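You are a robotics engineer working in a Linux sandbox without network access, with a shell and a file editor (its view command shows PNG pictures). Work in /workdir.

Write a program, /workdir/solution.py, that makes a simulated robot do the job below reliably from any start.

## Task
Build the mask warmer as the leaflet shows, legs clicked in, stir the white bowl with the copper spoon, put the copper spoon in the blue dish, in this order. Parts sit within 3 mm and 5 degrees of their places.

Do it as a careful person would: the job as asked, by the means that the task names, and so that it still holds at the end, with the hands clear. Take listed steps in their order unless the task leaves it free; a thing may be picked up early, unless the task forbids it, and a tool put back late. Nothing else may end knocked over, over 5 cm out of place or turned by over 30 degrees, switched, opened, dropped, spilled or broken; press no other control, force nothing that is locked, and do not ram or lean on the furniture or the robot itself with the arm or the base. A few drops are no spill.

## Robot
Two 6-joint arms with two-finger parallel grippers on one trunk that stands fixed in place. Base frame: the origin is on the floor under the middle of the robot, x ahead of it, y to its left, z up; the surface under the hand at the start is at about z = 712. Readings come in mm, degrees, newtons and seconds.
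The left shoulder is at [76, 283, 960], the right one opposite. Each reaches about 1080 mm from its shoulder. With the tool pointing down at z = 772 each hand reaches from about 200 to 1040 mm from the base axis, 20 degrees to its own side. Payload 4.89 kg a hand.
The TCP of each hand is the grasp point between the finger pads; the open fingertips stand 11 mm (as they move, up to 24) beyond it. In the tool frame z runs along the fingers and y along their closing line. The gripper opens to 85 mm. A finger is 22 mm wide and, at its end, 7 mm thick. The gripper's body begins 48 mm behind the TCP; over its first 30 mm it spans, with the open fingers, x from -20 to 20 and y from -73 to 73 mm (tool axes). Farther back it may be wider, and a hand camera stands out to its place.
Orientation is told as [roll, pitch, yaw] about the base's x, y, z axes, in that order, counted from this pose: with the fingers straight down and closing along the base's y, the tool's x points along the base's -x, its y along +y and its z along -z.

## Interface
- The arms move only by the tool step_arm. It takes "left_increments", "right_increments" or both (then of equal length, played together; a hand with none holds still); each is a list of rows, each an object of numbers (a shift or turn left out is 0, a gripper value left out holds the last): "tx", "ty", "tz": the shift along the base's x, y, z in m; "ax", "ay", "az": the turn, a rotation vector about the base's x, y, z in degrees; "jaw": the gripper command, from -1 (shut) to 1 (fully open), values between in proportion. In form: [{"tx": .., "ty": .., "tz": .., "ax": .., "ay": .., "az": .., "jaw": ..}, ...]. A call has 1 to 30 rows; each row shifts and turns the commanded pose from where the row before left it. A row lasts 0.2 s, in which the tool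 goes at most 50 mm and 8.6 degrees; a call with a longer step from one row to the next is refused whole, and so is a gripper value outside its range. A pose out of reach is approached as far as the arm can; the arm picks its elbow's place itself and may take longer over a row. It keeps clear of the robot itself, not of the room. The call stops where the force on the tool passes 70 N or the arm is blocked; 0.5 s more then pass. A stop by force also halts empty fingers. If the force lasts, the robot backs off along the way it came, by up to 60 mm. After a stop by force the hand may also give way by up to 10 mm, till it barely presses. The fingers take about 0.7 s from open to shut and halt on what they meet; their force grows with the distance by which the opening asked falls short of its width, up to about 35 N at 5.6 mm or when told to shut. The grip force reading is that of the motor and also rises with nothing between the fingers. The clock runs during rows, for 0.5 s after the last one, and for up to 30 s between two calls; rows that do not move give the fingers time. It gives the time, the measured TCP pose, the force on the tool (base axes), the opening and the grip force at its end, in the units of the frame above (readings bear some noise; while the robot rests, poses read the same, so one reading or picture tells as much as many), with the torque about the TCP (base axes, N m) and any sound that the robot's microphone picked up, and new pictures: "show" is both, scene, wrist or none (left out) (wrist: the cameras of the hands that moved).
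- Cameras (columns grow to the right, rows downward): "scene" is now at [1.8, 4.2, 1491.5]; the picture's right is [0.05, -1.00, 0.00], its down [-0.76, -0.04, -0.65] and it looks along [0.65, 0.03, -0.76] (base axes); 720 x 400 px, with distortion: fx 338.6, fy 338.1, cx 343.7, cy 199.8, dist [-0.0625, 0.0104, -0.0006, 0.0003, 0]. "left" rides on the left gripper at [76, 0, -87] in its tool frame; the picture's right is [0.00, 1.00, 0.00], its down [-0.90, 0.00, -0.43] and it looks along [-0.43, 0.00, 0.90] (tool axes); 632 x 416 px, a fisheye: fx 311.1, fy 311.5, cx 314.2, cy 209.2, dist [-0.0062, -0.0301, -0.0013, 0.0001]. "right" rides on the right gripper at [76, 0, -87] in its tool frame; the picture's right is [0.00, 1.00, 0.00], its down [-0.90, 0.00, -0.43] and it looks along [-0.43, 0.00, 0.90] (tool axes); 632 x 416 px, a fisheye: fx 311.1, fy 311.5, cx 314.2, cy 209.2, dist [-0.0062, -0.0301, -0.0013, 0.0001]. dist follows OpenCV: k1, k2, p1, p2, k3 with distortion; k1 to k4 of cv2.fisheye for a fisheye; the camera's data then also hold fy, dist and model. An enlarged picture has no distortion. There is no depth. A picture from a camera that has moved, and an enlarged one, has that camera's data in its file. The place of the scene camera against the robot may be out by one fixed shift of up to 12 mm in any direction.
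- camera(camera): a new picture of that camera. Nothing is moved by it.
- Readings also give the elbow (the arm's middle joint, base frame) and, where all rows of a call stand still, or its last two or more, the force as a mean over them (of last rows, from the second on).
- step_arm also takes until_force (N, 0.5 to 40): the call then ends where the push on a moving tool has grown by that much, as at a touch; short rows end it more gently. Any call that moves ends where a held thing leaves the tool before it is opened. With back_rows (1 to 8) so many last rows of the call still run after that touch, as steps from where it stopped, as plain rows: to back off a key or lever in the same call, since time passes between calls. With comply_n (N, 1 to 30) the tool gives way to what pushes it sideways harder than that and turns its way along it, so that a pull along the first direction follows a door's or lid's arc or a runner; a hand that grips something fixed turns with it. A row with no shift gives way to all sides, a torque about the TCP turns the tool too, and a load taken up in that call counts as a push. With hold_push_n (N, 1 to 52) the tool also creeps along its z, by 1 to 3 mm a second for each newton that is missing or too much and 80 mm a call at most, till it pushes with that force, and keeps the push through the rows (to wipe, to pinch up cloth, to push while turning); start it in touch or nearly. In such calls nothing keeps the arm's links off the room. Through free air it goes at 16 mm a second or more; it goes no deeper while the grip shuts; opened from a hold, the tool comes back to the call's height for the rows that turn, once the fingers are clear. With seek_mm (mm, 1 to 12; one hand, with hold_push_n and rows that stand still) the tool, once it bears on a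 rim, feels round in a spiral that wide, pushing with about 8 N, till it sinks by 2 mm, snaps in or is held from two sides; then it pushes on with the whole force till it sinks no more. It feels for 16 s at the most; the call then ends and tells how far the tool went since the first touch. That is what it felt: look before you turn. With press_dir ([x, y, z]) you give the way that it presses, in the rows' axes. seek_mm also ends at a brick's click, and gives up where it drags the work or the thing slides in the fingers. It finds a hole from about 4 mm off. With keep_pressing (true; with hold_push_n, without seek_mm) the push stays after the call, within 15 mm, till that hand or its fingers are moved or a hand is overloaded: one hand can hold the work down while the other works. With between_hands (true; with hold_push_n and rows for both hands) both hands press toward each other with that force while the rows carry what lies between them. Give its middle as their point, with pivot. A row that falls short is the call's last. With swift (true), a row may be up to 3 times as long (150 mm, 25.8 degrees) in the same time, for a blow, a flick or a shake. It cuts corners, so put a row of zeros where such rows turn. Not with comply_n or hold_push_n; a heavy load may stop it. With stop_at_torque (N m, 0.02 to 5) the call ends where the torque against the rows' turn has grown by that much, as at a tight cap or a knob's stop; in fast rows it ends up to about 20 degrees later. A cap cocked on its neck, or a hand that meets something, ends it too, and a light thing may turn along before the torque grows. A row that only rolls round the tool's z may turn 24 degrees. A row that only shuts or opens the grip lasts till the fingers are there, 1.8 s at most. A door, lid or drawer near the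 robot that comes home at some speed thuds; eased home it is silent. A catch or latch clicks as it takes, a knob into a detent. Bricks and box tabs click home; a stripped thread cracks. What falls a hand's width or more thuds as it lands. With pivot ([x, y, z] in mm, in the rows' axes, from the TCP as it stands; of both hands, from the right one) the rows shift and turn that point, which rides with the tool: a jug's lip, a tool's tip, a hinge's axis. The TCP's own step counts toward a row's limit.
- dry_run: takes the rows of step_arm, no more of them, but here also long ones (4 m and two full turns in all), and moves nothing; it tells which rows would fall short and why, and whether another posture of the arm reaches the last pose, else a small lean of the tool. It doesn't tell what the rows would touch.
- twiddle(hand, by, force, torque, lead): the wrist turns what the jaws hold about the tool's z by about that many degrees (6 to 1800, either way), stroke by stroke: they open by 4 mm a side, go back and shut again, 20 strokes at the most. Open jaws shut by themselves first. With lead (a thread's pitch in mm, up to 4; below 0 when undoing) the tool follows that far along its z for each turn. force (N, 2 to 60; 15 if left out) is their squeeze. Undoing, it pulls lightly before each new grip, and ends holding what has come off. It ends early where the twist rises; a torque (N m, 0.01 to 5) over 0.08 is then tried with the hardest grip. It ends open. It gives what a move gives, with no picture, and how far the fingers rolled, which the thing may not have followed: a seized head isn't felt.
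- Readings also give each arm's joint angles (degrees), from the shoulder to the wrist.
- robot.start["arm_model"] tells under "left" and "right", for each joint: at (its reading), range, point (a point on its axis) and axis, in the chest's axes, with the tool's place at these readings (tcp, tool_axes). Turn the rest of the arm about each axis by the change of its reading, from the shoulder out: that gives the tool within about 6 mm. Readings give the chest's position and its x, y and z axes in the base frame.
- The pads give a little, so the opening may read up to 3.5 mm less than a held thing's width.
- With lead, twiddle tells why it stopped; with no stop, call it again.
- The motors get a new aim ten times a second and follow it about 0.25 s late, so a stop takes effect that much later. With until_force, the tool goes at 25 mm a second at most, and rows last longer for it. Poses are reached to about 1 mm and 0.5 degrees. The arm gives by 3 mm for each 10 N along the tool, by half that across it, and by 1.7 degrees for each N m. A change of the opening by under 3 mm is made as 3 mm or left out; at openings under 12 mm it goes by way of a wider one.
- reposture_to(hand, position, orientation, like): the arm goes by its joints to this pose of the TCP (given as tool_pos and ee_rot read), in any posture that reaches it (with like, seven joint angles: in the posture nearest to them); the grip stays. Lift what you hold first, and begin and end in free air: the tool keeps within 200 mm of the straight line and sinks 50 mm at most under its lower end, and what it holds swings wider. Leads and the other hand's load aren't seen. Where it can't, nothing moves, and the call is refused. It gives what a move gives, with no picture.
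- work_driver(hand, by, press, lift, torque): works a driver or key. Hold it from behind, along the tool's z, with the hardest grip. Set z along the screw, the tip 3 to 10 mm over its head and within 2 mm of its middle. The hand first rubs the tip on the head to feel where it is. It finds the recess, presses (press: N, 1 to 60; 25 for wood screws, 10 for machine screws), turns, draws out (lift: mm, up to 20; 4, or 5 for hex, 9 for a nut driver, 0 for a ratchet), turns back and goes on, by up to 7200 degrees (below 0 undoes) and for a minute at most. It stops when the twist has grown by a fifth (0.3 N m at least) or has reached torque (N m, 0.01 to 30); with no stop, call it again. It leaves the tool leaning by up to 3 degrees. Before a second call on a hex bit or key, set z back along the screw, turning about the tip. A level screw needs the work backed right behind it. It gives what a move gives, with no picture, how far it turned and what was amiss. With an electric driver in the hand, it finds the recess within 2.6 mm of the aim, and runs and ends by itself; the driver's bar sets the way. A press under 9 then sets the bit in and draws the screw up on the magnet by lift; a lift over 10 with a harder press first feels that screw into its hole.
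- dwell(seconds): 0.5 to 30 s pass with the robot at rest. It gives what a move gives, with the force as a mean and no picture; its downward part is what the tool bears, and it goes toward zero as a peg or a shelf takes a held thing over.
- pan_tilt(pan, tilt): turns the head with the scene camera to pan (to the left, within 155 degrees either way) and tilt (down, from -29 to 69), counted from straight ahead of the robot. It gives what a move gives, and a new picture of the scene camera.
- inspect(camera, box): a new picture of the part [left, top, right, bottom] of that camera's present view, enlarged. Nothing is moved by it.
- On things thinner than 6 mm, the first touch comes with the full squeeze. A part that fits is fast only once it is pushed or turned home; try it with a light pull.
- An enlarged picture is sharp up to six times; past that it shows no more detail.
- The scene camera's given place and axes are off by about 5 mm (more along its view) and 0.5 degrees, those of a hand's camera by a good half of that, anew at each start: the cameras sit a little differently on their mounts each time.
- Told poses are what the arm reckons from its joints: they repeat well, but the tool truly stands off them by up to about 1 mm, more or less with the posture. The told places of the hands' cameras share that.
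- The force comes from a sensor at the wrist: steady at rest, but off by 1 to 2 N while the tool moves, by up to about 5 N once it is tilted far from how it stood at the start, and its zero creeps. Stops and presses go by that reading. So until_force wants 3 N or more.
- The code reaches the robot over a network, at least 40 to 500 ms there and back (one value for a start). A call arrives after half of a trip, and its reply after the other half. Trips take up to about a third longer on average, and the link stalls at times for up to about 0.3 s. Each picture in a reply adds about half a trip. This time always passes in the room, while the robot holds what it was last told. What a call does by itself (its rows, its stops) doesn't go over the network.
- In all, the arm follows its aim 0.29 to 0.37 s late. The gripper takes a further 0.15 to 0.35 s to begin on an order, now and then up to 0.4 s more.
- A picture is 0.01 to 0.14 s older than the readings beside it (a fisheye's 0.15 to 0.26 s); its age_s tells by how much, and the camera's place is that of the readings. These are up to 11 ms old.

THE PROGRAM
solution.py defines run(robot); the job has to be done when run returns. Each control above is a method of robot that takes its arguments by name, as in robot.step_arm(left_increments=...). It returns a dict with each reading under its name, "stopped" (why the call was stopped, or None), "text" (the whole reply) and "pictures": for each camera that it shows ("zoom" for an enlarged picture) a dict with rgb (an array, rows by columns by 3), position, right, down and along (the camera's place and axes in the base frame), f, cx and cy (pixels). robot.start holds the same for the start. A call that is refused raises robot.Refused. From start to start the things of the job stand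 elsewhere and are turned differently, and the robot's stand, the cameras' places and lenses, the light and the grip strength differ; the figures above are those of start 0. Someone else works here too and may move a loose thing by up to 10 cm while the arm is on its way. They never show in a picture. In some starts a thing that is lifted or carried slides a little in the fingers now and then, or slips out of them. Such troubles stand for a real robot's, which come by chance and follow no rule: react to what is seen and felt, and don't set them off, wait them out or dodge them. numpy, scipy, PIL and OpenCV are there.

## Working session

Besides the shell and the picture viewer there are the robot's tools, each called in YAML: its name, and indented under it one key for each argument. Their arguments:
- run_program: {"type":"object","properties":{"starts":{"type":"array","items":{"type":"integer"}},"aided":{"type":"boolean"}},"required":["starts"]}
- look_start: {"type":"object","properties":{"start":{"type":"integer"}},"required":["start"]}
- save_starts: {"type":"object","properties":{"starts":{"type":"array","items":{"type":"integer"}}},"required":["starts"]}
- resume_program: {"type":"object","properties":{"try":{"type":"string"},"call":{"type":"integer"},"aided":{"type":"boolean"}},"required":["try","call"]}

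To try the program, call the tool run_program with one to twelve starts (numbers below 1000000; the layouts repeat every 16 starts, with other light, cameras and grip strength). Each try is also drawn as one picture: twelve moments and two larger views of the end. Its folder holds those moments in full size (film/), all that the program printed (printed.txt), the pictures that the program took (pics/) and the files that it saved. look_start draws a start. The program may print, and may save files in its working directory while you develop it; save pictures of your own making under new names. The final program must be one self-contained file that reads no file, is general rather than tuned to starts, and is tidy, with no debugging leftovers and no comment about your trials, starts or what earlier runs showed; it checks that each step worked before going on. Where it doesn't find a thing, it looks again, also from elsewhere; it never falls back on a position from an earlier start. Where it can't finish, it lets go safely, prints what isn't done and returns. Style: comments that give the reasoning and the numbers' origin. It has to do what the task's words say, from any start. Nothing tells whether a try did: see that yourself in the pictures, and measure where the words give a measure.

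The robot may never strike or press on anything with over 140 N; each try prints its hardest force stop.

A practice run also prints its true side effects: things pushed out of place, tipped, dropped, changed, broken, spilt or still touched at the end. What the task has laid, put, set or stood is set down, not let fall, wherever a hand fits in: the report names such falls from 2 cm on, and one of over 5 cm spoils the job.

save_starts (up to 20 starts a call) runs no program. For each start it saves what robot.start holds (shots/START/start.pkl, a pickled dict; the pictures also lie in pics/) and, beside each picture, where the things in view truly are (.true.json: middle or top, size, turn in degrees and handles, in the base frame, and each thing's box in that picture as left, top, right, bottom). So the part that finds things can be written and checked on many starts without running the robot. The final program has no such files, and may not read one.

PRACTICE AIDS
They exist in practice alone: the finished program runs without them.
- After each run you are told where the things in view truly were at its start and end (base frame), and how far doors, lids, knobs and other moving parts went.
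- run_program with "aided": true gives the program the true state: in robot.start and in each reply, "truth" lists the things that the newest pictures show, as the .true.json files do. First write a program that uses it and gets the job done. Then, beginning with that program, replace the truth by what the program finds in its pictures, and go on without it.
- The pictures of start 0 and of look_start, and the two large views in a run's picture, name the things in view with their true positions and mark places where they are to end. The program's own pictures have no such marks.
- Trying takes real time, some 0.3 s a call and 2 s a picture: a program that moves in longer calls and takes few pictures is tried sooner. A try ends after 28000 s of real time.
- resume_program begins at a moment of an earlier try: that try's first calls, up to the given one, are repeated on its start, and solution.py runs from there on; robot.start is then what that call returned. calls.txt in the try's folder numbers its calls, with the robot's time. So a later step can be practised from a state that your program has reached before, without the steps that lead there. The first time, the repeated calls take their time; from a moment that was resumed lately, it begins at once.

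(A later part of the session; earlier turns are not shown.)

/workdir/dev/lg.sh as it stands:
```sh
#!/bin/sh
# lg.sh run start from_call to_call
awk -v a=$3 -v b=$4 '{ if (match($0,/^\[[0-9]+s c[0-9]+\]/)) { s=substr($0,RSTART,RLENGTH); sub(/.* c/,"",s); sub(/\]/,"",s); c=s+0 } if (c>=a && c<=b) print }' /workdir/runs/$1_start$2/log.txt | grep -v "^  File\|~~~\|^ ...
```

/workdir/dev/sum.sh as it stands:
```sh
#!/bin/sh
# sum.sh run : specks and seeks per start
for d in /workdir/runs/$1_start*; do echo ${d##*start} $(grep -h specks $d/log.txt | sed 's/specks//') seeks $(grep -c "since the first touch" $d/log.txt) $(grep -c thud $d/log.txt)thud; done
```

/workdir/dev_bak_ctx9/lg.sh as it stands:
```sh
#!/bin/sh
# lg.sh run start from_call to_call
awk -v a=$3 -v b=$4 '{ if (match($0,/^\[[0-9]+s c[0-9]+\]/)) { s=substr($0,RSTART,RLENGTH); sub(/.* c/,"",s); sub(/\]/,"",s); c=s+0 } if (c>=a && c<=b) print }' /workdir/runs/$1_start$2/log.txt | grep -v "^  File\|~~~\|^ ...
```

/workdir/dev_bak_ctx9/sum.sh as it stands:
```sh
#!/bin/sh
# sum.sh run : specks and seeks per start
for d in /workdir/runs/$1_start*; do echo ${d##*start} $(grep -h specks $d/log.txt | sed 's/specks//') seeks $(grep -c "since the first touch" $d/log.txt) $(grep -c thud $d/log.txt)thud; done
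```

run_program:
  starts: [98,89,81,101,102,103,104,105,106,107,108,109]

```text
start 98: the program ran to its end; ended at 777 s after 303 calls; force stops 0; side effects: none; picture: runs/055_start98/film.png
truly, at the start (base frame, mm): red candle cup middle [446.0, -98.0, 727.0], turned 139.0 degrees; beeswax candle middle [385.0, -167.0, 732.0], turned -36.0 degrees; warming plate middle [898.0, 80.0, 721.0], turned 164.0 degrees; white bowl middle [536.0, -250.0, 744.0], turned -60.0 degrees; brass leg middle [775.0, 164.0, 765.0], turned -61.0 degrees; brass leg middle [731.0, 141.0, 765.0], turned -61.0 degrees; brass leg middle [687.0, 117.0, 765.0], turned -61.0 degrees; brass leg middle [643.0, 93.0, 765.0], turned -61.0 degrees; copper spoon middle [533.0, 0.0, 720.0], turned 87.0 degrees; blue dish top [372.0, -305.0, 715.0], turned -40.0 degrees; leg block middle [709.0, 129.0, 722.0], turned -151.0 degrees; leaflet middle [767.0, -386.0, 845.0], turned -142.0 degrees; blue dish middle [372.0, -305.0, 719.0], turned -40.0 degrees; warmer base middle [662.0, -110.0, 722.0], turned -135.0 degrees
truly, at the end (base frame, mm): red candle cup middle [661.0, -110.0, 734.0], turned 154.0 degrees; beeswax candle middle [661.0, -110.0, 743.0], turned -21.0 degrees; warming plate middle [661.0, -109.0, 807.0], turned 135.0 degrees; white bowl middle [661.0, -109.0, 835.0], turned -45.0 degrees; brass leg middle [588.0, -110.0, 766.0], turned -77.0 degrees; brass leg middle [662.0, -36.0, 766.0], turned -78.0 degrees; brass leg middle [662.0, -184.0, 766.0], turned -78.0 degrees; brass leg middle [735.0, -110.0, 766.0], turned -78.0 degrees; copper spoon middle [370.0, -303.0, 724.0], turned -37.0 degrees; blue dish top [372.0, -305.0, 715.0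], turned -40.0 degrees; second window handle middle [697.0, -758.0, 1077.0], turned to 0.0 degrees (shut 0.0, open 90.0); pink gift box left front ear middle [301.0, -641.0, 713.0], turned to -0.0 degrees (shut 90.0, open 0.0)
truly, parts that move: second window handle turns from 0 (shut) to 90 (open) degrees: 0 at the start, 0 to 0 on the way, 0 at the end; pink gift box left front ear turns from 90 (shut) to 0 (open) degrees: -0 at the start, -0 to -0 on the way, -0 at the end; pink gift box inner wall turns from 90 (shut) to 0 (open) degrees: 0 at the start, 0 to 0 on the way, 0 at the end; pink gift box right front ear turns from 90 (shut) to 0 (open) degrees: -0 at the start, -0 to -0 on the way, -0 at the end; pink gift box wall top turns from 90 (shut) to 0 (open) degrees: -0 at the start, -0 to -0 on the way, -0 at the end
cpu 118 [] | The job is done.

start 89: the program ran to its end; ended at 747 s after 266 calls; force stops 0; side effects: none; picture: runs/055_start89/film.png
truly, at the start (base frame, mm): red candle cup middle [364.0, -101.0, 727.0], turned 2.0 degrees; beeswax candle middle [446.0, -68.0, 732.0], turned -54.0 degrees; warming plate middle [820.0, 42.0, 721.0], turned -74.0 degrees; white bowl middle [545.0, -258.0, 744.0], turned 34.0 degrees; brass leg middle [759.0, 237.0, 765.0], turned -36.0 degrees; brass leg middle [729.0, 196.0, 765.0], turned -36.0 degrees; brass leg middle [699.0, 156.0, 765.0], turned -36.0 degrees; brass leg middle [670.0, 116.0, 765.0], turned -36.0 degrees; copper spoon middle [515.0, 52.0, 720.0], turned 64.0 degrees; blue dish top [324.0, -249.0, 715.0], turned -38.0 degrees; leg block middle [714.0, 176.0, 722.0], turned -126.0 degrees; warmer base middle [626.0, -75.0, 722.0], turned -135.0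 degrees; blue dish middle [324.0, -249.0, 719.0], turned -38.0 degrees
truly, at the end (base frame, mm): red candle cup middle [626.0, -76.0, 734.0], turned 17.0 degrees; beeswax candle middle [625.0, -76.0, 743.0], turned -38.0 degrees; warming plate middle [627.0, -76.0, 807.0], turned -45.0 degrees; white bowl middle [627.0, -76.0, 835.0], turned 48.0 degrees; brass leg middle [553.0, -75.0, 766.0], turned -59.0 degrees; brass leg middle [626.0, -2.0, 766.0], turned -59.0 degrees; brass leg middle [626.0, -149.0, 766.0], turned -52.0 degrees; copper spoon middle [324.0, -248.0, 724.0], turned 142.0 degrees; blue dish top [324.0, -249.0, 715.0], turned -38.0 degrees; second window handle middle [661.0, -723.0, 1077.0], turned to 0.0 degrees (shut 0.0, open 90.0); pink gift box left front ear middle [266.0, -606.0, 713.0], turned to -0.0 degrees (shut 90.0, open 0.0)
truly, parts that move: second window handle turns from 0 (shut) to 90 (open) degrees: 0 at the start, 0 to 0 on the way, 0 at the end; pink gift box left front ear turns from 90 (shut) to 0 (open) degrees: -0 at the start, -0 to -0 on the way, -0 at the end; pink gift box inner wall turns from 90 (shut) to 0 (open) degrees: 0 at the start, 0 to 0 on the way, 0 at the end; pink gift box wall top turns from 90 (shut) to 0 (open) degrees: -0 at the start, -0 to -0 on the way, -0 at the end
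cpu 74 [] | The job is done.

start 81: the program ran to its end; ended at 676 s after 267 calls; force stops 0; side effects: none; picture: runs/055_start81/film.png
truly, at the start (base frame, mm): red candle cup middle [525.0, 36.0, 727.0], turned 102.0 degrees; beeswax candle middle [658.0, 188.0, 732.0], turned -63.0 degrees; warming plate middle [999.0, 140.0, 721.0], turned 133.0 degrees; white bowl middle [614.0, -35.0, 744.0], turned -48.0 degrees; brass leg middle [920.0, 400.0, 765.0], turned -47.0 degrees; brass leg middle [883.0, 366.0, 765.0], turned -47.0 degrees; brass leg middle [847.0, 332.0, 765.0], turned -47.0 degrees; brass leg middle [810.0, 298.0, 765.0], turned -47.0 degrees; copper spoon middle [737.0, 166.0, 720.0], turned 45.0 degrees; blue dish top [555.0, -187.0, 715.0], turned -41.0 degrees; blue dish middle [555.0, -187.0, 719.0], turned -41.0 degrees; honey tin middle [418.0, -241.0, 722.0], turned -135.0 degrees; wrapped shea bar middle [482.0, -298.0, 722.0], turned -127.0 degrees; flat oil bottle middle [548.0, -354.0, 721.0], turned -55.0 degrees; warmer base middle [803.0, 31.0, 722.0], turned -135.0 degrees; pink gift box inner wall middle [402.0, -385.0, 713.0], turned to 0.0 degrees (shut 90.0, open 0.0)
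truly, at the end (base frame, mm): red candle cup middle [802.0, 32.0, 734.0], turned 117.0 degrees; beeswax candle middle [803.0, 31.0, 743.0], turned -63.0 degrees; warming plate middle [801.0, 32.0, 807.0], turned 135.0 degrees; white bowl middle [801.0, 31.0, 835.0], turned -50.0 degrees; brass leg middle [729.0, 32.0, 766.0], turned -74.0 degrees; brass leg middle [802.0, 105.0, 766.0], turned -61.0 degrees; brass leg middle [802.0, -42.0, 766.0], turned -76.0 degrees; brass leg middle [876.0, 32.0, 766.0], turned -61.0 degrees; copper spoon middle [555.0, -190.0, 724.0], turned -41.0 degrees; blue dish top [555.0, -187.0, 715.0], turned -41.0 degrees; pink gift box left back ear middle [306.0, -636.0, 713.0], turned to 0.0 degrees (shut 90.0, open 0.0); pink gift box left side middle [374.0, -569.0, 713.0], turned to 0.0 degrees (shut 90.0, open 0.0)
truly, parts that move: pink gift box inner wall turns from 90 (shut) to 0 (open) degrees: 0 at the start, 0 to 0 on the way, 0 at the end; pink gift box left back ear turns from 90 (shut) to 0 (open) degrees: 0 at the start, 0 to 0 on the way, 0 at the end; pink gift box left side turns from 90 (shut) to 0 (open) degrees: 0 at the start, 0 to 0 on the way, 0 at the end; pink gift box right front ear turns from 90 (shut) to 0 (open) degrees: -0 at the start, -0 to -0 on the way, -0 at the end; pink gift box wall top turns from 90 (shut) to 0 (open) degrees: -0 at the start, -0 to -0 on the way, -0 at the end
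cpu 79 [] | The job is done.

start 101: the program ran to its end; ended at 773 s after 304 calls; force stops 0; side effects: none; picture: runs/055_start101/film.png
truly, at the start (base frame, mm): red candle cup middle [396.0, -48.0, 727.0], turned 104.0 degrees; beeswax candle middle [502.0, 161.0, 732.0], turned 141.0 degrees; warming plate middle [808.0, 85.0, 721.0], turned -137.0 degrees; white bowl middle [537.0, -183.0, 744.0], turned 62.0 degrees; brass leg middle [781.0, 356.0, 765.0], turned -25.0 degrees; brass leg middle [760.0, 311.0, 765.0], turned -25.0 degrees; brass leg middle [739.0, 265.0, 765.0], turned -25.0 degrees; brass leg middle [718.0, 220.0, 765.0], turned -25.0 degrees; copper spoon middle [557.0, 87.0, 720.0], turned 44.0 degrees; blue dish top [386.0, -249.0, 715.0], turned -41.0 degrees; leaflet middle [857.0, -153.0, 845.0], turned -136.0 degrees; warmer base middle [626.0, -4.0, 722.0], turned -135.0 degrees; leg block middle [749.0, 288.0, 722.0], turned -115.0 degrees; blue dish middle [386.0, -249.0, 719.0], turned -41.0 degrees
truly, at the end (base frame, mm): red candle cup middle [625.0, -5.0, 734.0], turned 120.0 degrees; beeswax candle middle [625.0, -6.0, 743.0], turned 126.0 degrees; warming plate middle [625.0, -4.0, 807.0], turned -134.0 degrees; white bowl middle [625.0, -4.0, 835.0], turned 77.0 degrees; brass leg middle [552.0, -5.0, 766.0], turned -57.0 degrees; brass leg middle [625.0, 69.0, 766.0], turned -44.0 degrees; brass leg middle [626.0, -78.0, 766.0], turned -57.0 degrees; brass leg middle [699.0, -4.0, 766.0], turned -45.0 degrees; copper spoon middle [387.0, -248.0, 724.0], turned 139.0 degrees; blue dish top [386.0, -249.0, 715.0], turned -41.0 degrees; second window handle middle [661.0, -652.0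, 1077.0], turned to 0.0 degrees (shut 0.0, open 90.0); second window sash middle [522.0, -898.0, 1390.0], turned to 0.0 degrees (shut 0.0, open 80.0); pink gift box left front ear middle [266.0, -536.0, 713.0], turned to -0.0 degrees (shut 90.0, open 0.0)
truly, parts that move: second window sash turns from 0 (shut) to 80 (open) degrees: 0 at the start, 0 to 0 on the way, 0 at the end; pink gift box left front ear turns from 90 (shut) to 0 (open) degrees: -0 at the start, -0 to -0 on the way, -0 at the end; pink gift box inner wall turns from 90 (shut) to 0 (open) degrees: 0 at the start, 0 to 0 on the way, 0 at the end; second window handle turns from 0 (shut) to 90 (open) degrees: 0 at the start, 0 to 0 on the way, 0 at the end; pink gift box wall top turns from 90 (shut) to 0 (open) degrees: -0 at the start, -0 to -0 on the way, -0 at the end
cpu 131 [] | The job is done.

start 102: the program ran to its end; ended at 847 s after 342 calls; force stops 0; side effects: none; picture: runs/055_start102/film.png
truly, at the start (base frame, mm): red candle cup middle [394.0, -53.0, 727.0], turned -57.0 degrees; beeswax candle middle [433.0, 25.0, 732.0], turned 4.0 degrees; warming plate middle [803.0, 92.0, 721.0], turned -146.0 degrees; white bowl middle [547.0, -179.0, 744.0], turned 115.0 degrees; brass leg middle [767.0, 299.0, 765.0], turned -31.0 degrees; brass leg middle [741.0, 256.0, 765.0], turned -31.0 degrees; brass leg middle [715.0, 213.0, 765.0], turned -31.0 degrees; brass leg middle [690.0, 170.0, 765.0], turned -31.0 degrees; copper spoon middle [578.0, 76.0, 720.0], turned 41.0 degrees; blue dish top [367.0, -253.0, 715.0], turned -43.0 degrees; leaflet middle [783.0, -269.0, 845.0], turned -129.0 degrees; warmer base middle [662.0, -40.0, 722.0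], turned -135.0 degrees; leg block middle [728.0, 234.0, 722.0], turned -121.0 degrees; blue dish middle [367.0, -253.0, 719.0], turned -43.0 degrees; purple nozzle middle [959.0, 342.0, 736.0], turned -45.0 degrees; red tip cap middle [977.0, 466.0, 722.0], turned -45.0 degrees
truly, at the end (base frame, mm): red candle cup middle [662.0, -40.0, 734.0], turned -37.0 degrees; beeswax candle middle [661.0, -40.0, 743.0], turned 4.0 degrees; warming plate middle [661.0, -41.0, 807.0], turned -135.0 degrees; white bowl middle [661.0, -41.0, 835.0], turned 130.0 degrees; brass leg middle [588.0, -40.0, 766.0], turned -60.0 degrees; brass leg middle [662.0, 34.0, 766.0], turned -45.0 degrees; brass leg middle [662.0, -113.0, 766.0], turned -60.0 degrees; brass leg middle [735.0, -40.0, 766.0], turned -45.0 degrees; copper spoon middle [367.0, -255.0, 724.0], turned -44.0 degrees; blue dish top [367.0, -253.0, 715.0], turned -43.0 degrees; second window handle middle [696.0, -688.0, 1077.0], turned to 0.0 degrees (shut 0.0, open 90.0); pink gift box left front ear middle [301.0, -571.0, 713.0], turned to -0.0 degrees (shut 90.0, open 0.0); pink gift box left side middle [232.0, -640.0, 713.0], turned to 0.0 degrees (shut 90.0, open 0.0)
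truly, parts that move: pink gift box left front ear turns from 90 (shut) to 0 (open) degrees: -0 at the start, -0 to -0 on the way, -0 at the end; pink gift box left side turns from 90 (shut) to 0 (open) degrees: 0 at the start, 0 to 0 on the way, 0 at the end; pink gift box inner wall turns from 90 (shut) to 0 (open) degrees: 0 at the start, 0 to 0 on the way, 0 at the end; pink gift box wall top turns from 90 (shut) to 0 (open) degrees: -0 at the start, -0 to -0 on the way, -0 at the end; second window handle turns from 0 (shut) to 90 (open) degrees: 0 at the start, 0 to 0 on the way, 0 at the end; pink gift box right front ear turns from 90 (shut) to 0 (open) degrees: -0 at the start, -0 to -0 on the way, -0 at the end
cpu 110 ['[399s c178] stopped in row 9 (left hand): the held thing left the tool; the', '[605s c267] the spoon has slipped out or turned over', '[612s c272] the spoon has slipped out or turned over'] | The job is done.

start 103: the program ran to its end; ended at 756 s after 304 calls; force stops 0; side effects: none; picture: runs/055_start103/film.png
truly, at the start (base frame, mm): red candle cup middle [435.0, -36.0, 727.0], turned -125.0 degrees; beeswax candle middle [483.0, 76.0, 732.0], turned 111.0 degrees; warming plate middle [874.0, 86.0, 721.0], turned 122.0 degrees; white bowl middle [595.0, -152.0, 744.0], turned -1.0 degrees; brass leg middle [839.0, 327.0, 765.0], turned -35.0 degrees; brass leg middle [811.0, 286.0, 765.0], turned -35.0 degrees; brass leg middle [782.0, 245.0, 765.0], turned -35.0 degrees; brass leg middle [754.0, 204.0, 765.0], turned -35.0 degrees; copper spoon middle [631.0, 128.0, 720.0], turned 58.0 degrees; blue dish top [370.0, -168.0, 715.0], turned -34.0 degrees; blue dish middle [370.0, -168.0, 719.0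], turned -34.0 degrees; warmer base middle [697.0, -4.0, 722.0], turned -135.0 degrees
truly, at the end (base frame, mm): red candle cup middle [697.0, -4.0, 734.0], turned -131.0 degrees; beeswax candle middle [698.0, -4.0, 743.0], turned 111.0 degrees; warming plate middle [697.0, -5.0, 807.0], turned 135.0 degrees; white bowl middle [696.0, -5.0, 835.0], turned 13.0 degrees; brass leg middle [624.0, -4.0, 766.0], turned -79.0 degrees; brass leg middle [697.0, 69.0, 766.0], turned -45.0 degrees; brass leg middle [697.0, -78.0, 766.0], turned -60.0 degrees; copper spoon middle [371.0, -167.0, 724.0], turned 145.0 degrees; blue dish top [370.0, -168.0, 715.0], turned -34.0 degrees; second window handle middle [732.0, -652.0, 1077.0], turned to 0.0 degrees (shut 0.0, open 90.0); pink gift box left side middle [268.0, -605.0, 713.0], turned to 0.0 degrees (shut 90.0, open 0.0); pink gift box left front ear middle [336.0, -536.0, 713.0], turned to -0.0 degrees (shut 90.0, open 0.0)
truly, parts that move: second window handle turns from 0 (shut) to 90 (open) degrees: 0 at the start, 0 to 0 on the way, 0 at the end; pink gift box left side turns from 90 (shut) to 0 (open) degrees: 0 at the start, 0 to 0 on the way, 0 at the end; pink gift box left front ear turns from 90 (shut) to 0 (open) degrees: -0 at the start, -0 to -0 on the way, -0 at the end; pink gift box inner wall turns from 90 (shut) to 0 (open) degrees: 0 at the start, 0 to 0 on the way, 0 at the end; pink gift box wall top turns from 90 (shut) to 0 (open) degrees: -0 at the start, -0 to -0 on the way, -0 at the end; pink gift box right front ear turns from 90 (shut) to 0 (open) degrees: -0 at the start, -0 to -0 on the way, -0 at the end
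cpu 112 [] | The job is done.

start 104: the program ran to its end; ended at 676 s after 280 calls; force stops 0; side effects: none; picture: runs/055_start104/film.png
truly, at the start (base frame, mm): red candle cup middle [549.0, -94.0, 727.0], turned 27.0 degrees; beeswax candle middle [464.0, -51.0, 732.0], turned 40.0 degrees; warming plate middle [997.0, 149.0, 721.0], turned 74.0 degrees; white bowl middle [685.0, -172.0, 744.0], turned 158.0 degrees; brass leg middle [921.0, 298.0, 765.0], turned -38.0 degrees; brass leg middle [891.0, 258.0, 765.0], turned -38.0 degrees; brass leg middle [860.0, 219.0, 765.0], turned -38.0 degrees; brass leg middle [829.0, 179.0, 765.0], turned -38.0 degrees; copper spoon middle [627.0, 135.0, 720.0], turned 41.0 degrees; blue dish top [553.0, -272.0, 715.0], turned -52.0 degrees; blue dish middle [553.0, -272.0, 719.0], turned -52.0 degrees; wrapped shea bar middle [446.0, -333.0, 722.0], turned -127.0 degrees; honey tin middle [383.0, -276.0, 722.0], turned -135.0 degrees; flat oil bottle middle [512.0, -389.0, 721.0], turned -55.0 degrees; leg block middle [875.0, 238.0, 722.0], turned -128.0 degrees; pink gift box inner wall middle [366.0, -420.0, 713.0], turned to 0.0 degrees (shut 90.0, open 0.0)
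truly, at the end (base frame, mm): red candle cup middle [767.0, -4.0, 734.0], turned 42.0 degrees; beeswax candle middle [766.0, -4.0, 743.0], turned 62.0 degrees; warming plate middle [768.0, -5.0, 807.0], turned 45.0 degrees; white bowl middle [767.0, -5.0, 835.0], turned 173.0 degrees; brass leg middle [694.0, -4.0, 766.0], turned -78.0 degrees; brass leg middle [767.0, 69.0, 766.0], turned -44.0 degrees; brass leg middle [767.0, -78.0, 766.0], turned -58.0 degrees; brass leg middle [841.0, -4.0, 766.0], turned -43.0 degrees; copper spoon middle [551.0, -270.0, 724.0], turned -53.0 degrees; blue dish top [553.0, -272.0, 715.0], turned -52.0 degrees; pink gift box left side middle [338.0, -605.0, 713.0], turned to 0.0 degrees (shut 90.0, open 0.0); pink gift box left back ear middle [271.0, -672.0, 713.0], turned to 0.0 degrees (shut 90.0, open 0.0)
truly, parts that move: pink gift box inner wall turns from 90 (shut) to 0 (open) degrees: 0 at the start, 0 to 0 on the way, 0 at the end; pink gift box left side turns from 90 (shut) to 0 (open) degrees: 0 at the start, 0 to 0 on the way, 0 at the end; pink gift box left back ear turns from 90 (shut) to 0 (open) degrees: 0 at the start, 0 to 0 on the way, 0 at the end; pink gift box wall top turns from 90 (shut) to 0 (open) degrees: -0 at the start, -0 to -0 on the way, -0 at the end
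cpu 79 ['[134s c49] the candle is no longer there'] | The job is done.

start 105: the program ran to its end; ended at 647 s after 264 calls; force stops 0; side effects: none; picture: runs/055_start105/film.png
truly, at the start (base frame, mm): red candle cup middle [364.0, -101.0, 727.0], turned 2.0 degrees; beeswax candle middle [446.0, -68.0, 732.0], turned -54.0 degrees; warming plate middle [820.0, 42.0, 721.0], turned -74.0 degrees; white bowl middle [545.0, -258.0, 744.0], turned 34.0 degrees; brass leg middle [759.0, 237.0, 765.0], turned -36.0 degrees; brass leg middle [729.0, 196.0, 765.0], turned -36.0 degrees; brass leg middle [699.0, 156.0, 765.0], turned -36.0 degrees; brass leg middle [670.0, 116.0, 765.0], turned -36.0 degrees; copper spoon middle [515.0, 52.0, 720.0], turned 64.0 degrees; blue dish top [324.0, -249.0, 715.0], turned -38.0 degrees; leaflet middle [867.0, -258.0, 845.0], turned -132.0 degrees; leg block middle [714.0, 176.0, 722.0], turned -126.0 degrees; warmer base middle [626.0, -75.0, 722.0], turned -135.0 degrees
truly, at the end (base frame, mm): red candle cup middle [626.0, -75.0, 734.0], turned 18.0 degrees; beeswax candle middle [627.0, -76.0, 743.0], turned -38.0 degrees; warming plate middle [625.0, -75.0, 807.0], turned -45.0 degrees; white bowl middle [624.0, -76.0, 835.0], turned 50.0 degrees; brass leg middle [553.0, -75.0, 766.0], turned -60.0 degrees; brass leg middle [626.0, -1.0, 766.0], turned -59.0 degrees; brass leg middle [626.0, -149.0, 766.0], turned -59.0 degrees; copper spoon middle [322.0, -247.0, 724.0], turned 143.0 degrees; blue dish top [324.0, -249.0, 715.0], turned -38.0 degrees; second window handle middle [661.0, -723.0, 1077.0], turned to 0.0 degrees (shut 0.0, open 90.0); pink gift box left front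 ear middle [266.0, -606.0, 713.0], turned to -0.0 degrees (shut 90.0, open 0.0)
truly, parts that move: pink gift box left front ear turns from 90 (shut) to 0 (open) degrees: -0 at the start, -0 to -0 on the way, -0 at the end; pink gift box inner wall turns from 90 (shut) to 0 (open) degrees: 0 at the start, 0 to 0 on the way, 0 at the end; second window handle turns from 0 (shut) to 90 (open) degrees: 0 at the start, 0 to 0 on the way, 0 at the end; pink gift box wall top turns from 90 (shut) to 0 (open) degrees: -0 at the start, -0 to -0 on the way, -0 at the end
cpu 72 [] | The job is done.

start 106: the program ran to its end; ended at 673 s after 288 calls; force stops 0; side effects: none; picture: runs/055_start106/film.png
truly, at the start (base frame, mm): red candle cup middle [508.0, -147.0, 727.0], turned -2.0 degrees; beeswax candle middle [447.0, -203.0, 732.0], turned 143.0 degrees; warming plate middle [829.0, 1.0, 721.0], turned 165.0 degrees; white bowl middle [581.0, -288.0, 744.0], turned 46.0 degrees; brass leg middle [796.0, 226.0, 765.0], turned -31.0 degrees; brass leg middle [770.0, 183.0, 765.0], turned -31.0 degrees; brass leg middle [744.0, 140.0, 765.0], turned -31.0 degrees; brass leg middle [718.0, 97.0, 765.0], turned -31.0 degrees; copper spoon middle [589.0, -28.0, 720.0], turned 41.0 degrees; blue dish top [435.0, -330.0, 715.0], turned -41.0 degrees; blue dish middle [435.0, -330.0, 719.0], turned -41.0 degrees; warmer base middle [697.0, -146.0, 722.0], turned -135.0 degrees; leg block middle [757.0, 162.0, 722.0], turned -121.0 degrees; leaflet middle [831.0, -346.0, 845.0], turned -128.0 degrees; honey tin middle [312.0, -418.0, 722.0], turned -135.0 degrees; wrapped shea bar middle [375.0, -474.0, 722.0], turned -127.0 degrees
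truly, at the end (base frame, mm): red candle cup middle [696.0, -146.0, 734.0], turned 18.0 degrees; beeswax candle middle [696.0, -145.0, 743.0], turned 159.0 degrees; warming plate middle [696.0, -144.0, 807.0], turned 135.0 degrees; white bowl middle [697.0, -145.0, 835.0], turned 61.0 degrees; brass leg middle [623.0, -146.0, 766.0], turned -57.0 degrees; brass leg middle [697.0, -72.0, 766.0], turned -57.0 degrees; brass leg middle [697.0, -219.0, 766.0], turned -45.0 degrees; copper spoon middle [433.0, -329.0, 724.0], turned -43.0 degrees; blue dish top [435.0, -330.0, 715.0], turned -41.0 degrees; pink gift box left front ear middle [336.0, -677.0, 713.0], turned to -0.0 degrees (shut 90.0, open 0.0); pink gift box wall top middle [276.0, -581.0, 713.0], turned to -0.0 degrees (shut 90.0, open 0.0); pink gift box inner wall middle [295.0, -562.0, 713.0], turned to 0.0 degrees (shut 90.0, open 0.0); pink gift box front wall middle [257.0, -600.0, 713.0], turned to -0.0 degrees (shut 90.0, open 0.0); second window handle middle [732.0, -794.0, 1077.0], turned to 0.0 degrees (shut 0.0, open 90.0)
truly, parts that move: pink gift box left front ear turns from 90 (shut) to 0 (open) degrees: -0 at the start, -0 to -0 on the way, -0 at the end; pink gift box wall top turns from 90 (shut) to 0 (open) degrees: -0 at the start, -0 to -0 on the way, -0 at the end; pink gift box inner wall turns from 90 (shut) to 0 (open) degrees: 0 at the start, 0 to 0 on the way, 0 at the end; pink gift box front wall turns from 90 (shut) to 0 (open) degrees: -0 at the start, -0 to -0 on the way, -0 at the end; second window handle turns from 0 (shut) to 90 (open) degrees: 0 at the start, 0 to 0 on the way, 0 at the end
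cpu 73 ['[394s c180] stopped in row 9 (left hand): the held thing left the tool; the'] | The job is done.

start 107: the program ran to its end; ended at 772 s after 286 calls; force stops 0; side effects: none; picture: runs/055_start107/film.png
truly, at the start (base frame, mm): red candle cup middle [701.0, 137.0, 727.0], turned 115.0 degrees; beeswax candle middle [605.0, -158.0, 732.0], turned 97.0 degrees; warming plate middle [1019.0, 161.0, 721.0], turned -64.0 degrees; white bowl middle [717.0, -220.0, 744.0], turned -47.0 degrees; brass leg middle [881.0, 272.0, 765.0], turned -52.0 degrees; brass leg middle [841.0, 242.0, 765.0], turned -52.0 degrees; brass leg middle [802.0, 211.0, 765.0], turned -52.0 degrees; brass leg middle [762.0, 181.0, 765.0], turned -52.0 degrees; copper spoon middle [572.0, -8.0, 720.0], turned -143.0 degrees; blue dish top [488.0, -209.0, 715.0], turned -43.0 degrees; blue dish middle [488.0, -209.0, 719.0], turned -43.0 degrees; wrapped shea bar middle [446.0, -333.0, 722.0], turned -127.0 degrees; honey tin middle [383.0, -276.0, 722.0], turned -135.0 degrees; leg block middle [821.0, 226.0, 722.0], turned -142.0 degrees; flat oil bottle middle [512.0, -389.0, 721.0], turned -55.0 degrees
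truly, at the end (base frame, mm): red candle cup middle [767.0, -4.0, 734.0], turned 116.0 degrees; beeswax candle middle [769.0, -3.0, 743.0], turned 113.0 degrees; warming plate middle [768.0, -4.0, 807.0], turned -135.0 degrees; white bowl middle [768.0, -3.0, 835.0], turned -64.0 degrees; brass leg middle [694.0, -4.0, 766.0], turned -76.0 degrees; brass leg middle [768.0, 69.0, 766.0], turned -62.0 degrees; brass leg middle [768.0, -78.0, 766.0], turned -79.0 degrees; brass leg middle [841.0, -4.0, 766.0], turned -62.0 degrees; copper spoon middle [486.0, -209.0, 724.0], turned 138.0 degrees; blue dish top [488.0, -209.0, 715.0], turned -43.0 degrees; pink gift box left side middle [338.0, -605.0, 713.0], turned to 0.0 degrees (shut 90.0, open 0.0); pink gift box left back ear middle [271.0, -672.0, 713.0], turned to 0.0 degrees (shut 90.0, open 0.0)
truly, parts that move: pink gift box left side turns from 90 (shut) to 0 (open) degrees: 0 at the start, 0 to 0 on the way, 0 at the end; pink gift box left back ear turns from 90 (shut) to 0 (open) degrees: 0 at the start, 0 to 0 on the way, 0 at the end; pink gift box inner wall turns from 90 (shut) to 0 (open) degrees: 0 at the start, 0 to 0 on the way, 0 at the end; pink gift box right front ear turns from 90 (shut) to 0 (open) degrees: -0 at the start, -0 to -0 on the way, -0 at the end; pink gift box wall top turns from 90 (shut) to 0 (open) degrees: -0 at the start, -0 to -0 on the way, -0 at the end
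cpu 102 ['[92s c26] the cup is no longer there'] | The job is done.

start 108: the program ran to its end; ended at 645 s after 265 calls; force stops 0; side effects: none; picture: runs/055_start108/film.png
truly, at the start (base frame, mm): red candle cup middle [538.0, 78.0, 727.0], turned 156.0 degrees; beeswax candle middle [586.0, -28.0, 732.0], turned -114.0 degrees; warming plate middle [965.0, 187.0, 721.0], turned -45.0 degrees; white bowl middle [684.0, -110.0, 744.0], turned 173.0 degrees; brass leg middle [912.0, 399.0, 765.0], turned -27.0 degrees; brass leg middle [889.0, 354.0, 765.0], turned -27.0 degrees; brass leg middle [866.0, 310.0, 765.0], turned -27.0 degrees; brass leg middle [843.0, 266.0, 765.0], turned -27.0 degrees; copper spoon middle [668.0, 203.0, 720.0], turned -110.0 degrees; blue dish top [486.0, -116.0, 715.0], turned -47.0 degrees; blue dish middle [486.0, -116.0, 719.0], turned -47.0 degrees; wrapped shea bar middle [446.0, -262.0, 722.0], turned -127.0 degrees; flat oil bottle middle [512.0, -318.0, 721.0], turned -55.0 degrees; warmer base middle [768.0, 66.0, 722.0], turned -135.0 degrees; honey tin middle [383.0, -206.0, 722.0], turned -135.0 degrees; leaflet middle [966.0, -155.0, 845.0], turned -128.0 degrees
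truly, at the end (base frame, mm): red candle cup middle [767.0, 66.0, 734.0], turned 157.0 degrees; beeswax candle middle [768.0, 66.0, 743.0], turned -98.0 degrees; warming plate middle [768.0, 67.0, 807.0], turned -134.0 degrees; white bowl middle [768.0, 66.0, 835.0], turned -172.0 degrees; brass leg middle [694.0, 66.0, 766.0], turned -44.0 degrees; brass leg middle [767.0, 140.0, 766.0], turned -42.0 degrees; brass leg middle [768.0, -7.0, 766.0], turned -42.0 degrees; copper spoon middle [484.0, -114.0, 724.0], turned 133.0 degrees; blue dish top [486.0, -116.0, 715.0], turned -47.0 degrees; pink gift box left back ear middle [271.0, -601.0, 713.0], turned to 0.0 degrees (shut 90.0, open 0.0); pink gift box left side middle [338.0, -534.0, 713.0], turned to 0.0 degrees (shut 90.0, open 0.0)
truly, parts that move: pink gift box left back ear turns from 90 (shut) to 0 (open) degrees: 0 at the start, 0 to 0 on the way, 0 at the end; pink gift box left side turns from 90 (shut) to 0 (open) degrees: 0 at the start, 0 to 0 on the way, 0 at the end; pink gift box right front ear turns from 90 (shut) to 0 (open) degrees: -0 at the start, -0 to -0 on the way, -0 at the end; pink gift box inner wall turns from 90 (shut) to 0 (open) degrees: 0 at the start, 0 to 0 on the way, 0 at the end; pink gift box wall top turns from 90 (shut) to 0 (open) degrees: -0 at the start, -0 to -0 on the way, -0 at the end
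cpu 73 [] | The job is done.

start 109: the program ran to its end; ended at 711 s after 307 calls; force stops 0; side effects: none; picture: runs/055_start109/film.png
truly, at the start (base frame, mm): red candle cup middle [586.0, -27.0, 727.0], turned -84.0 degrees; beeswax candle middle [579.0, -226.0, 732.0], turned -135.0 degrees; warming plate middle [957.0, 68.0, 721.0], turned -103.0 degrees; white bowl middle [702.0, -264.0, 744.0], turned -30.0 degrees; brass leg middle [871.0, 288.0, 765.0], turned -25.0 degrees; brass leg middle [850.0, 243.0, 765.0], turned -25.0 degrees; brass leg middle [828.0, 197.0, 765.0], turned -25.0 degrees; brass leg middle [807.0, 152.0, 765.0], turned -25.0 degrees; copper spoon middle [684.0, 79.0, 720.0], turned 176.0 degrees; blue dish top [495.0, -288.0, 715.0], turned -52.0 degrees; leg block middle [839.0, 220.0, 722.0], turned -115.0 degrees; blue dish middle [495.0, -288.0, 719.0], turned -52.0 degrees; honey tin middle [383.0, -347.0, 722.0], turned -135.0 degrees; wrapped shea bar middle [446.0, -404.0, 722.0], turned -127.0 degrees; flat oil bottle middle [512.0, -460.0, 721.0], turned -55.0 degrees
truly, at the end (base frame, mm): red candle cup middle [767.0, -74.0, 734.0], turned -84.0 degrees; beeswax candle middle [767.0, -74.0, 743.0], turned -105.0 degrees; warming plate middle [768.0, -74.0, 807.0], turned -135.0 degrees; white bowl middle [769.0, -74.0, 835.0], turned -47.0 degrees; brass leg middle [694.0, -75.0, 766.0], turned -59.0 degrees; brass leg middle [768.0, -1.0, 766.0], turned -31.0 degrees; brass leg middle [768.0, -148.0, 766.0], turned -45.0 degrees; brass leg middle [841.0, -75.0, 766.0], turned -45.0 degrees; copper spoon middle [496.0, -288.0, 724.0], turned -51.0 degrees; blue dish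 top [495.0, -288.0, 715.0], turned -52.0 degrees; pink gift box left side middle [338.0, -675.0, 713.0], turned to 0.0 degrees (shut 90.0, open 0.0); pink gift box middle [260.0, -597.0, 713.0], turned 135.0 degrees; pink gift box left front ear middle [407.0, -606.0, 713.0], turned to -0.0 degrees (shut 90.0, open 0.0); pink gift box front wall middle [328.0, -529.0, 713.0], turned to -0.0 degrees (shut 90.0, open 0.0); pink gift box wall top middle [347.0, -510.0, 713.0], turned to -0.0 degrees (shut 90.0, open 0.0)
truly, parts that move: pink gift box left side turns from 90 (shut) to 0 (open) degrees: 0 at the start, 0 to 0 on the way, 0 at the end; pink gift box left front ear turns from 90 (shut) to 0 (open) degrees: -0 at the start, -0 to -0 on the way, -0 at the end; pink gift box front wall turns from 90 (shut) to 0 (open) degrees: -0 at the start, -0 to -0 on the way, -0 at the end; pink gift box wall top turns from 90 (shut) to 0 (open) degrees: -0 at the start, -0 to -0 on the way, -0 at the end; pink gift box inner wall turns from 90 (shut) to 0 (open) degrees: 0 at the start, 0 to 0 on the way, 0 at the end
cpu 108 [] | The job is done.
```

```bash
cd /workdir/dev; cp -r /workdir/dev /workdir/dev_bak_ctx10 2>/dev/null; ./sum.sh 055; for s in 102; do ./lg.sh 055 $s 170 200 210;  ./lg.sh 055 $s 255 300 210; done
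```

```text
101 before 0.259 [ 0.1 -0. ] after 0.0 w 11.9 [ 0.1 -0.1] seeks 1 0thud
102 before 0.258 [ 0.2 -0.2] after 0.249 w 1.9 [ 0.2 -0.2] after 0.252 w 1.9 [0.3 0.5] before 0.25 [ 0.2 -0.2] before 0.247 [ 0.4 -0.1] after 0.0 w 12.2 [ 0.3 -0. ] seeks 0 0thud
103 before 0.258 [-1. 0.5] after 0.0 w 12.0 [-0.5 0.8] seeks 0 0thud
104 before 0.256 [-0.5 0.3] after 0.0 w 11.5 [-0.5 0.4] seeks 0 0thud
105 before 0.253 [-0.8 0.1] after 0.0 w 12.0 [-0.7 0.2] seeks 0 0thud
106 before 0.268 [ 0.9 -0.9] after 0.0 w 11.6 [ 0.9 -1. ] seeks 0 0thud
107 before 0.261 [-0.2 0.6] after 0.0 w 12.0 [-0.1 0.5] seeks 1 0thud
108 before 0.264 [ 1.1 -0.7] after 0.0 w 12.0 [ 1.3 -0.6] seeks 0 0thud
109 before 0.257 [ 1. -1.2] after 0.0 w 12.0 [ 1. -1.3] seeks 0 0thud
81 before 0.261 [-0.4 0.4] after 0.0 w 12.1 [-0.6 0.3] seeks 2 0thud
89 before 0.269 [ 0.2 -0.6] after 0.0 w 12.2 [ 0.3 -0.8] seeks 0 0thud
98 before 0.265 [-0.5 0.6] after 0.0 w 11.6 [-0.5 0.5] seeks 0 0thud
[388s c172] #49 confirm plate ok (803.8,91.8,712.2 y34.0 t0.0) d=[-0.6 -0.1 0. ] r=[ 0. 0. -0.5] ag=0.91/371 col=1.00
[392s c174] creep (False, ([ 0.3, -0.3, -0.5]), [-0.9, 0.1, 0.6], '')
[394s c175] creep (True, ([0.4, 0.3, 3.9]), [-0.7, 0.0, 1.0], '')
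[394s c176] #50 confirm plate ok (803.7,92.2,712.2 y34.2 t0.0) d=[-0.1 0.3 0. ] r=[0. 0. 0.2] ag=0.89/314 col=1.00
[396s c177] [773.3, 45.7, 741.4] w 5.7 g 40.3 F [-2.0, 0.9, 3.4] []
[399s c178] [773.4, 45.4, 771.0] w 0.0 g 30.8 F [-0.7, 0.4, -0.6] ['stopped in row 9 (left hand): the held thing left the tool; the commanded pose is now the measured one']
[399s c178] TROUBLE stopped in row 9 (left hand): the held thing left the tool; the commanded pose is now the measured one
Trouble (lay the plate on the legs): stopped in row 9 (left hand): the held thing left the tool; the commanded pose is now the measured one
[400s c179] [773.3, 45.4, 771.0] w 0.0 g 31.5 F [-0.6, 0.0, -0.4] []
 ranked plate 1 [(0.94, '(803.4,91.1,712.2 y33.9 t0.0)'), (0.83, '(803.0,91.3,713.2 y33.8 t0.2)'), (0.24, '(770.3,69.2,712.2 y34.0 t0.0)')]
[416s c185] #51 borne_out plate ok (802.9,89.8,712.2 y33.8 t0.0) d=[-0.5 -1.3 0. ] r=[ 0. 0. -0.1] ag=0.98/508 col=1.00
[416s c185] #52 borne_out plate ok (802.9,89.9,712.3 y33.9 t0.6) d=[-0.1 -1.3 -0.9] r=[-0.3 -0.5 0.1] ag=0.99/508 col=1.00
 ranked plate 1 [(0.93, '(802.9,89.8,712.2 y33.8 t0.0)'), (0.82, '(802.9,89.9,712.3 y33.9 t0.6)')]
[425s c189] #53 borne_out plate ok (802.6,90.6,712.2 y33.7 t0.0) d=[-0.7 -0.5 0. ] r=[ 0. 0. -0.2] ag=0.92/1016 col=1.00
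[425s c189] #54 borne_out plate ok (802.7,90.6,711.9 y33.7 t0.5) d=[-0.3 -0.6 -1.4] r=[-0.2 -0.5 -0.1] ag=0.92/1016 col=1.00
 ranked plate 2 [(0.9, '(802.6,90.6,712.2 y33.7 t0.0)'), (0.77, '(802.7,90.6,711.9 y33.7 t0.5)')]
[425s c189] seek ('plate', '(802.6,90.6,712.2 y33.7 t0.0)')
[425s c189] pick ('plate', '(802.6,90.6,712.2 y33.7 t0.0)', ([-18., 694., -16.]), [[0.0, 0.0, -1.0], [-51.46, -21.32, 29.08]], 'camx', np.float64(-0.4))
[431s c192] #55 confirm plate ok (802.6,91.4,712.2 y33.5 t0.0) d=[-0. 0.7 0. ] r=[ 0. 0. -0.2] ag=0.88/372 col=1.00
[435s c194] creep (False, ([-0.1, -0.2, -0.1]), [-0.9, 0.5, -0.5], '')
[437s c195] creep (True, ([ 0. , -0.3, 3.8]), [-1.0, 0.0, 1.5], '')
[437s c196] #56 confirm plate ok (802.6,91.1,712.2 y33.5 t0.0) d=[-0.1 -0.2 0. ] r=[0. 0. 0.1] ag=0.89/314 col=1.00
[439s c197] [771.2, 45.3, 741.5] w 5.7 g 39.8 F [-1.1, 0.7, 0.5] []
[442s c199] #57 check_load plate ok (802.5,91.5,741.1 y33.8 t0.7) d=[-0.2 0.2 -0.2] r=[-0.3 0.3 0.1] ag=0.90/294 col=1.00
 in hand plate [-0.2 0.2 -0.2] [ 0.4 0.1 -0.1] w 5.7 slide 0.2
[442s c199] bring [-32. 671. 9.]
[574s c255] creep (False, ([-0.4, -0.2, 0.3]), [-0.3, 0.0, -2.5], '(676.6,-49.1,899.5 y149.4 t81.9)')
[600s c261] #76 confirm bowl ok (662.0,-40.4,803.2 y16.0 t0.0) d=[0. 0. 0.] r=[0. 0. 0.6] ag=0.96/179 col=0.97
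 specks after 0.249 w 1.9 [ 0.2 -0.2]
[605s c265] #77 confirm bowl ok (661.5,-39.9,803.2 y14.1 t0.0) d=[-0.5 0.5 0. ] r=[ 0. 0. -1.3] ag=0.89/178 col=1.00
 specks after 0.252 w 1.9 [0.3 0.5]
[605s c267] TROUBLE the spoon has slipped out or turned over
Trouble (stir the bowl): the spoon has slipped out or turned over
[607s c268] [694.9, -102.5, 1007.4] w 1.9 g 34.1 F [-0.9, 0.1, -0.5] []
[612s c271] #78 confirm bowl ok (662.0,-40.5,803.2 y16.4 t0.0) d=[ 0.5 -0.6 0. ] r=[0. 0. 1.] ag=0.94/180 col=0.96
 specks before 0.25 [ 0.2 -0.2]
[612s c272] TROUBLE the spoon has slipped out or turned over
Trouble (stir the bowl): the spoon has slipped out or turned over
[614s c273] [634.1, -104.2, 1007.2] w 1.9 g 34.2 F [-0.4, -0.2, 0.1] []
[615s c274] lay_down (578.6,75.2,712.2 y40.9 t0.0)
[630s c277] creep (True, ([ 0.3, -0.4, 14.3]), [0.1, 1.1, 0.5], '(578.7,74.9,711.4 y41.2 t0.0)')
[644s c283] #79 spot dish ok (368.0,-254.0,712.2 y136.9 t0.0) d=[ 0.8 -1. 0. ] r=[0. 0. 0.8] ag=0.82/182 col=1.00
[648s c286] #80 spot dish ok (367.2,-253.1,712.2 y136.5 t0.0) d=[ 0.6 -0.5 0. ] r=[0. 0. 0.4] ag=0.81/182 col=1.00
 ranked spoon 1 [(0.52, '(589.1,58.9,712.2 y19.7 t0.0)'), (0.51, '(588.3,60.3,711.8 y20.2 t9.8)'), (0.48, '(581.0,62.3,732.2 y19.3 t0.0)')]
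[676s c291] #81 borne_out spoon ok (589.5,57.5,712.2 y20.0 t0.0) d=[ 0.5 -1.4 0. ] r=[0. 0. 0.3] ag=0.67/130 col=0.55
[676s c291] #82 borne_out spoon ok (588.5,61.3,713.0 y20.3 t17.2) d=[0.2 1. 1.2] r=[6.5 3.6 0. ] ag=0.88/130 col=0.47
[676s c291] #83 borne_out spoon ok (581.8,62.4,732.2 y18.3 t0.0) d=[0.8 0.1 0. ] r=[ 0. 0. -1.] ag=0.62/130 col=0.43
[676s c291] #84 borne_out spoon ok (589.0,66.2,726.2 y20.7 t17.6) d=[ 6.6 1.9 -3.1] r=[ 7.8 -2.4 1.3] ag=0.87/130 col=0.47
[676s c291] #85 borne_out spoon NO (607.1,21.7,712.2 y56.9 t0.0) d=[-0. -0.9 0. ] r=[0. 0. 0.1] ag=0.28/100 col=0.50
[676s c291] #86 borne_out spoon NO (608.1,24.7,729.7 y57.2 t173.5) d=[ 0.1 -0.4 0. ] r=[-0. -0. 0.2] ag=0.26/118 col=0.48
[676s c291] #87 borne_out spoon NO (603.3,31.1,732.6 y56.4 t8.7) d=[ 0.1 -0.3 0.3] r=[-0.4 -0.3 0.2] ag=0.24/125 col=0.41
[676s c291] #88 borne_out spoon NO (590.3,59.0,729.7 y18.3 t173.5) d=[ 2.1 -0.1 0. ] r=[-0. 0. -0.3] ag=0.42/130 col=0.61
 ranked spoon 1 [(0.62, '(588.5,61.3,713.0 y20.3 t17.2)'), (0.57, '(589.0,66.2,726.2 y20.7 t17.6)'), (0.56, '(589.5,57.5,712.2 y20.0 t0.0)')]
[691s c295] #89 borne_out spoon ok (589.9,59.3,712.2 y19.5 t0.0) d=[0.9 0.4 0. ] r=[ 0. 0. -0.2] ag=0.66/260 col=0.45
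[691s c295] #90 borne_out spoon ok (588.6,62.6,713.3 y20.5 t17.4) d=[0.3 2.3 1.5] r=[6.6 3.8 0.2] ag=0.87/260 col=0.31
[691s c295] #91 borne_out spoon NO (579.9,61.2,732.2 y19.2 t0.0) d=[-1.1 -1.1 0. ] r=[ 0. 0. -0.1] ag=0.45/260 col=0.41
[691s c295] #92 borne_out spoon ok (587.7,63.8,717.4 y19.9 t20.3) d=[ 5.3 -0.5 -11.9] r=[8.5 2.8 0. ] ag=0.82/260 col=0.27
[691s c295] #93 borne_out spoon NO (607.1,23.1,712.2 y57.2 t0.0) d=[-0.1 0.5 0. ] r=[0. 0. 0.4] ag=0.38/208 col=0.49
[691s c295] #94 borne_out spoon NO (608.9,24.3,729.7 y56.2 t173.5) d=[ 0.8 -0.7 0. ] r=[ 0. 0. -0.7] ag=0.33/236 col=0.41
[691s c295] #95 borne_out spoon NO (603.4,31.3,731.9 y57.0 t8.3) d=[ 0.2 -0.1 -0.4] r=[ 0.5 -4.6 0.4] ag=0.44/239 col=0.29
[691s c295] #96 borne_out spoon NO (589.2,59.0,729.7 y18.1 t173.5) d=[ 1. -0.1 0. ] r=[-0. 0. -0.6] ag=0.38/260 col=0.47
 ranked spoon 2 [(0.67, '(588.6,62.6,713.3 y20.5 t17.4)'), (0.6, '(589.9,59.3,712.2 y19.5 t0.0)'), (0.58, '(587.7,63.8,717.4 y19.9 t20.3)')]
[691s c295] seek ('spoon', '(588.6,62.6,713.3 y20.5 t17.4)')
[691s c295] pick ('spoon', '(588.6,62.6,713.3 y20.5 t17.4)', ([-36., 499., 52.]), [[0.41, -0.08, -0.91], [-57.45, 1.55, 27.96]], 'camx', np.float64(-0.9))
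[708s c298] #97 confirm spoon ok (588.5,62.0,713.3 y20.9 t17.4) d=[-0.1 -0.6 0. ] r=[-0. -0. 0.4] ag=0.83/120 col=1.00
[713s c300] creep (False, ([ 0. , -0.2, -0.2]), [0.4, 1.5, -0.5], '')
```

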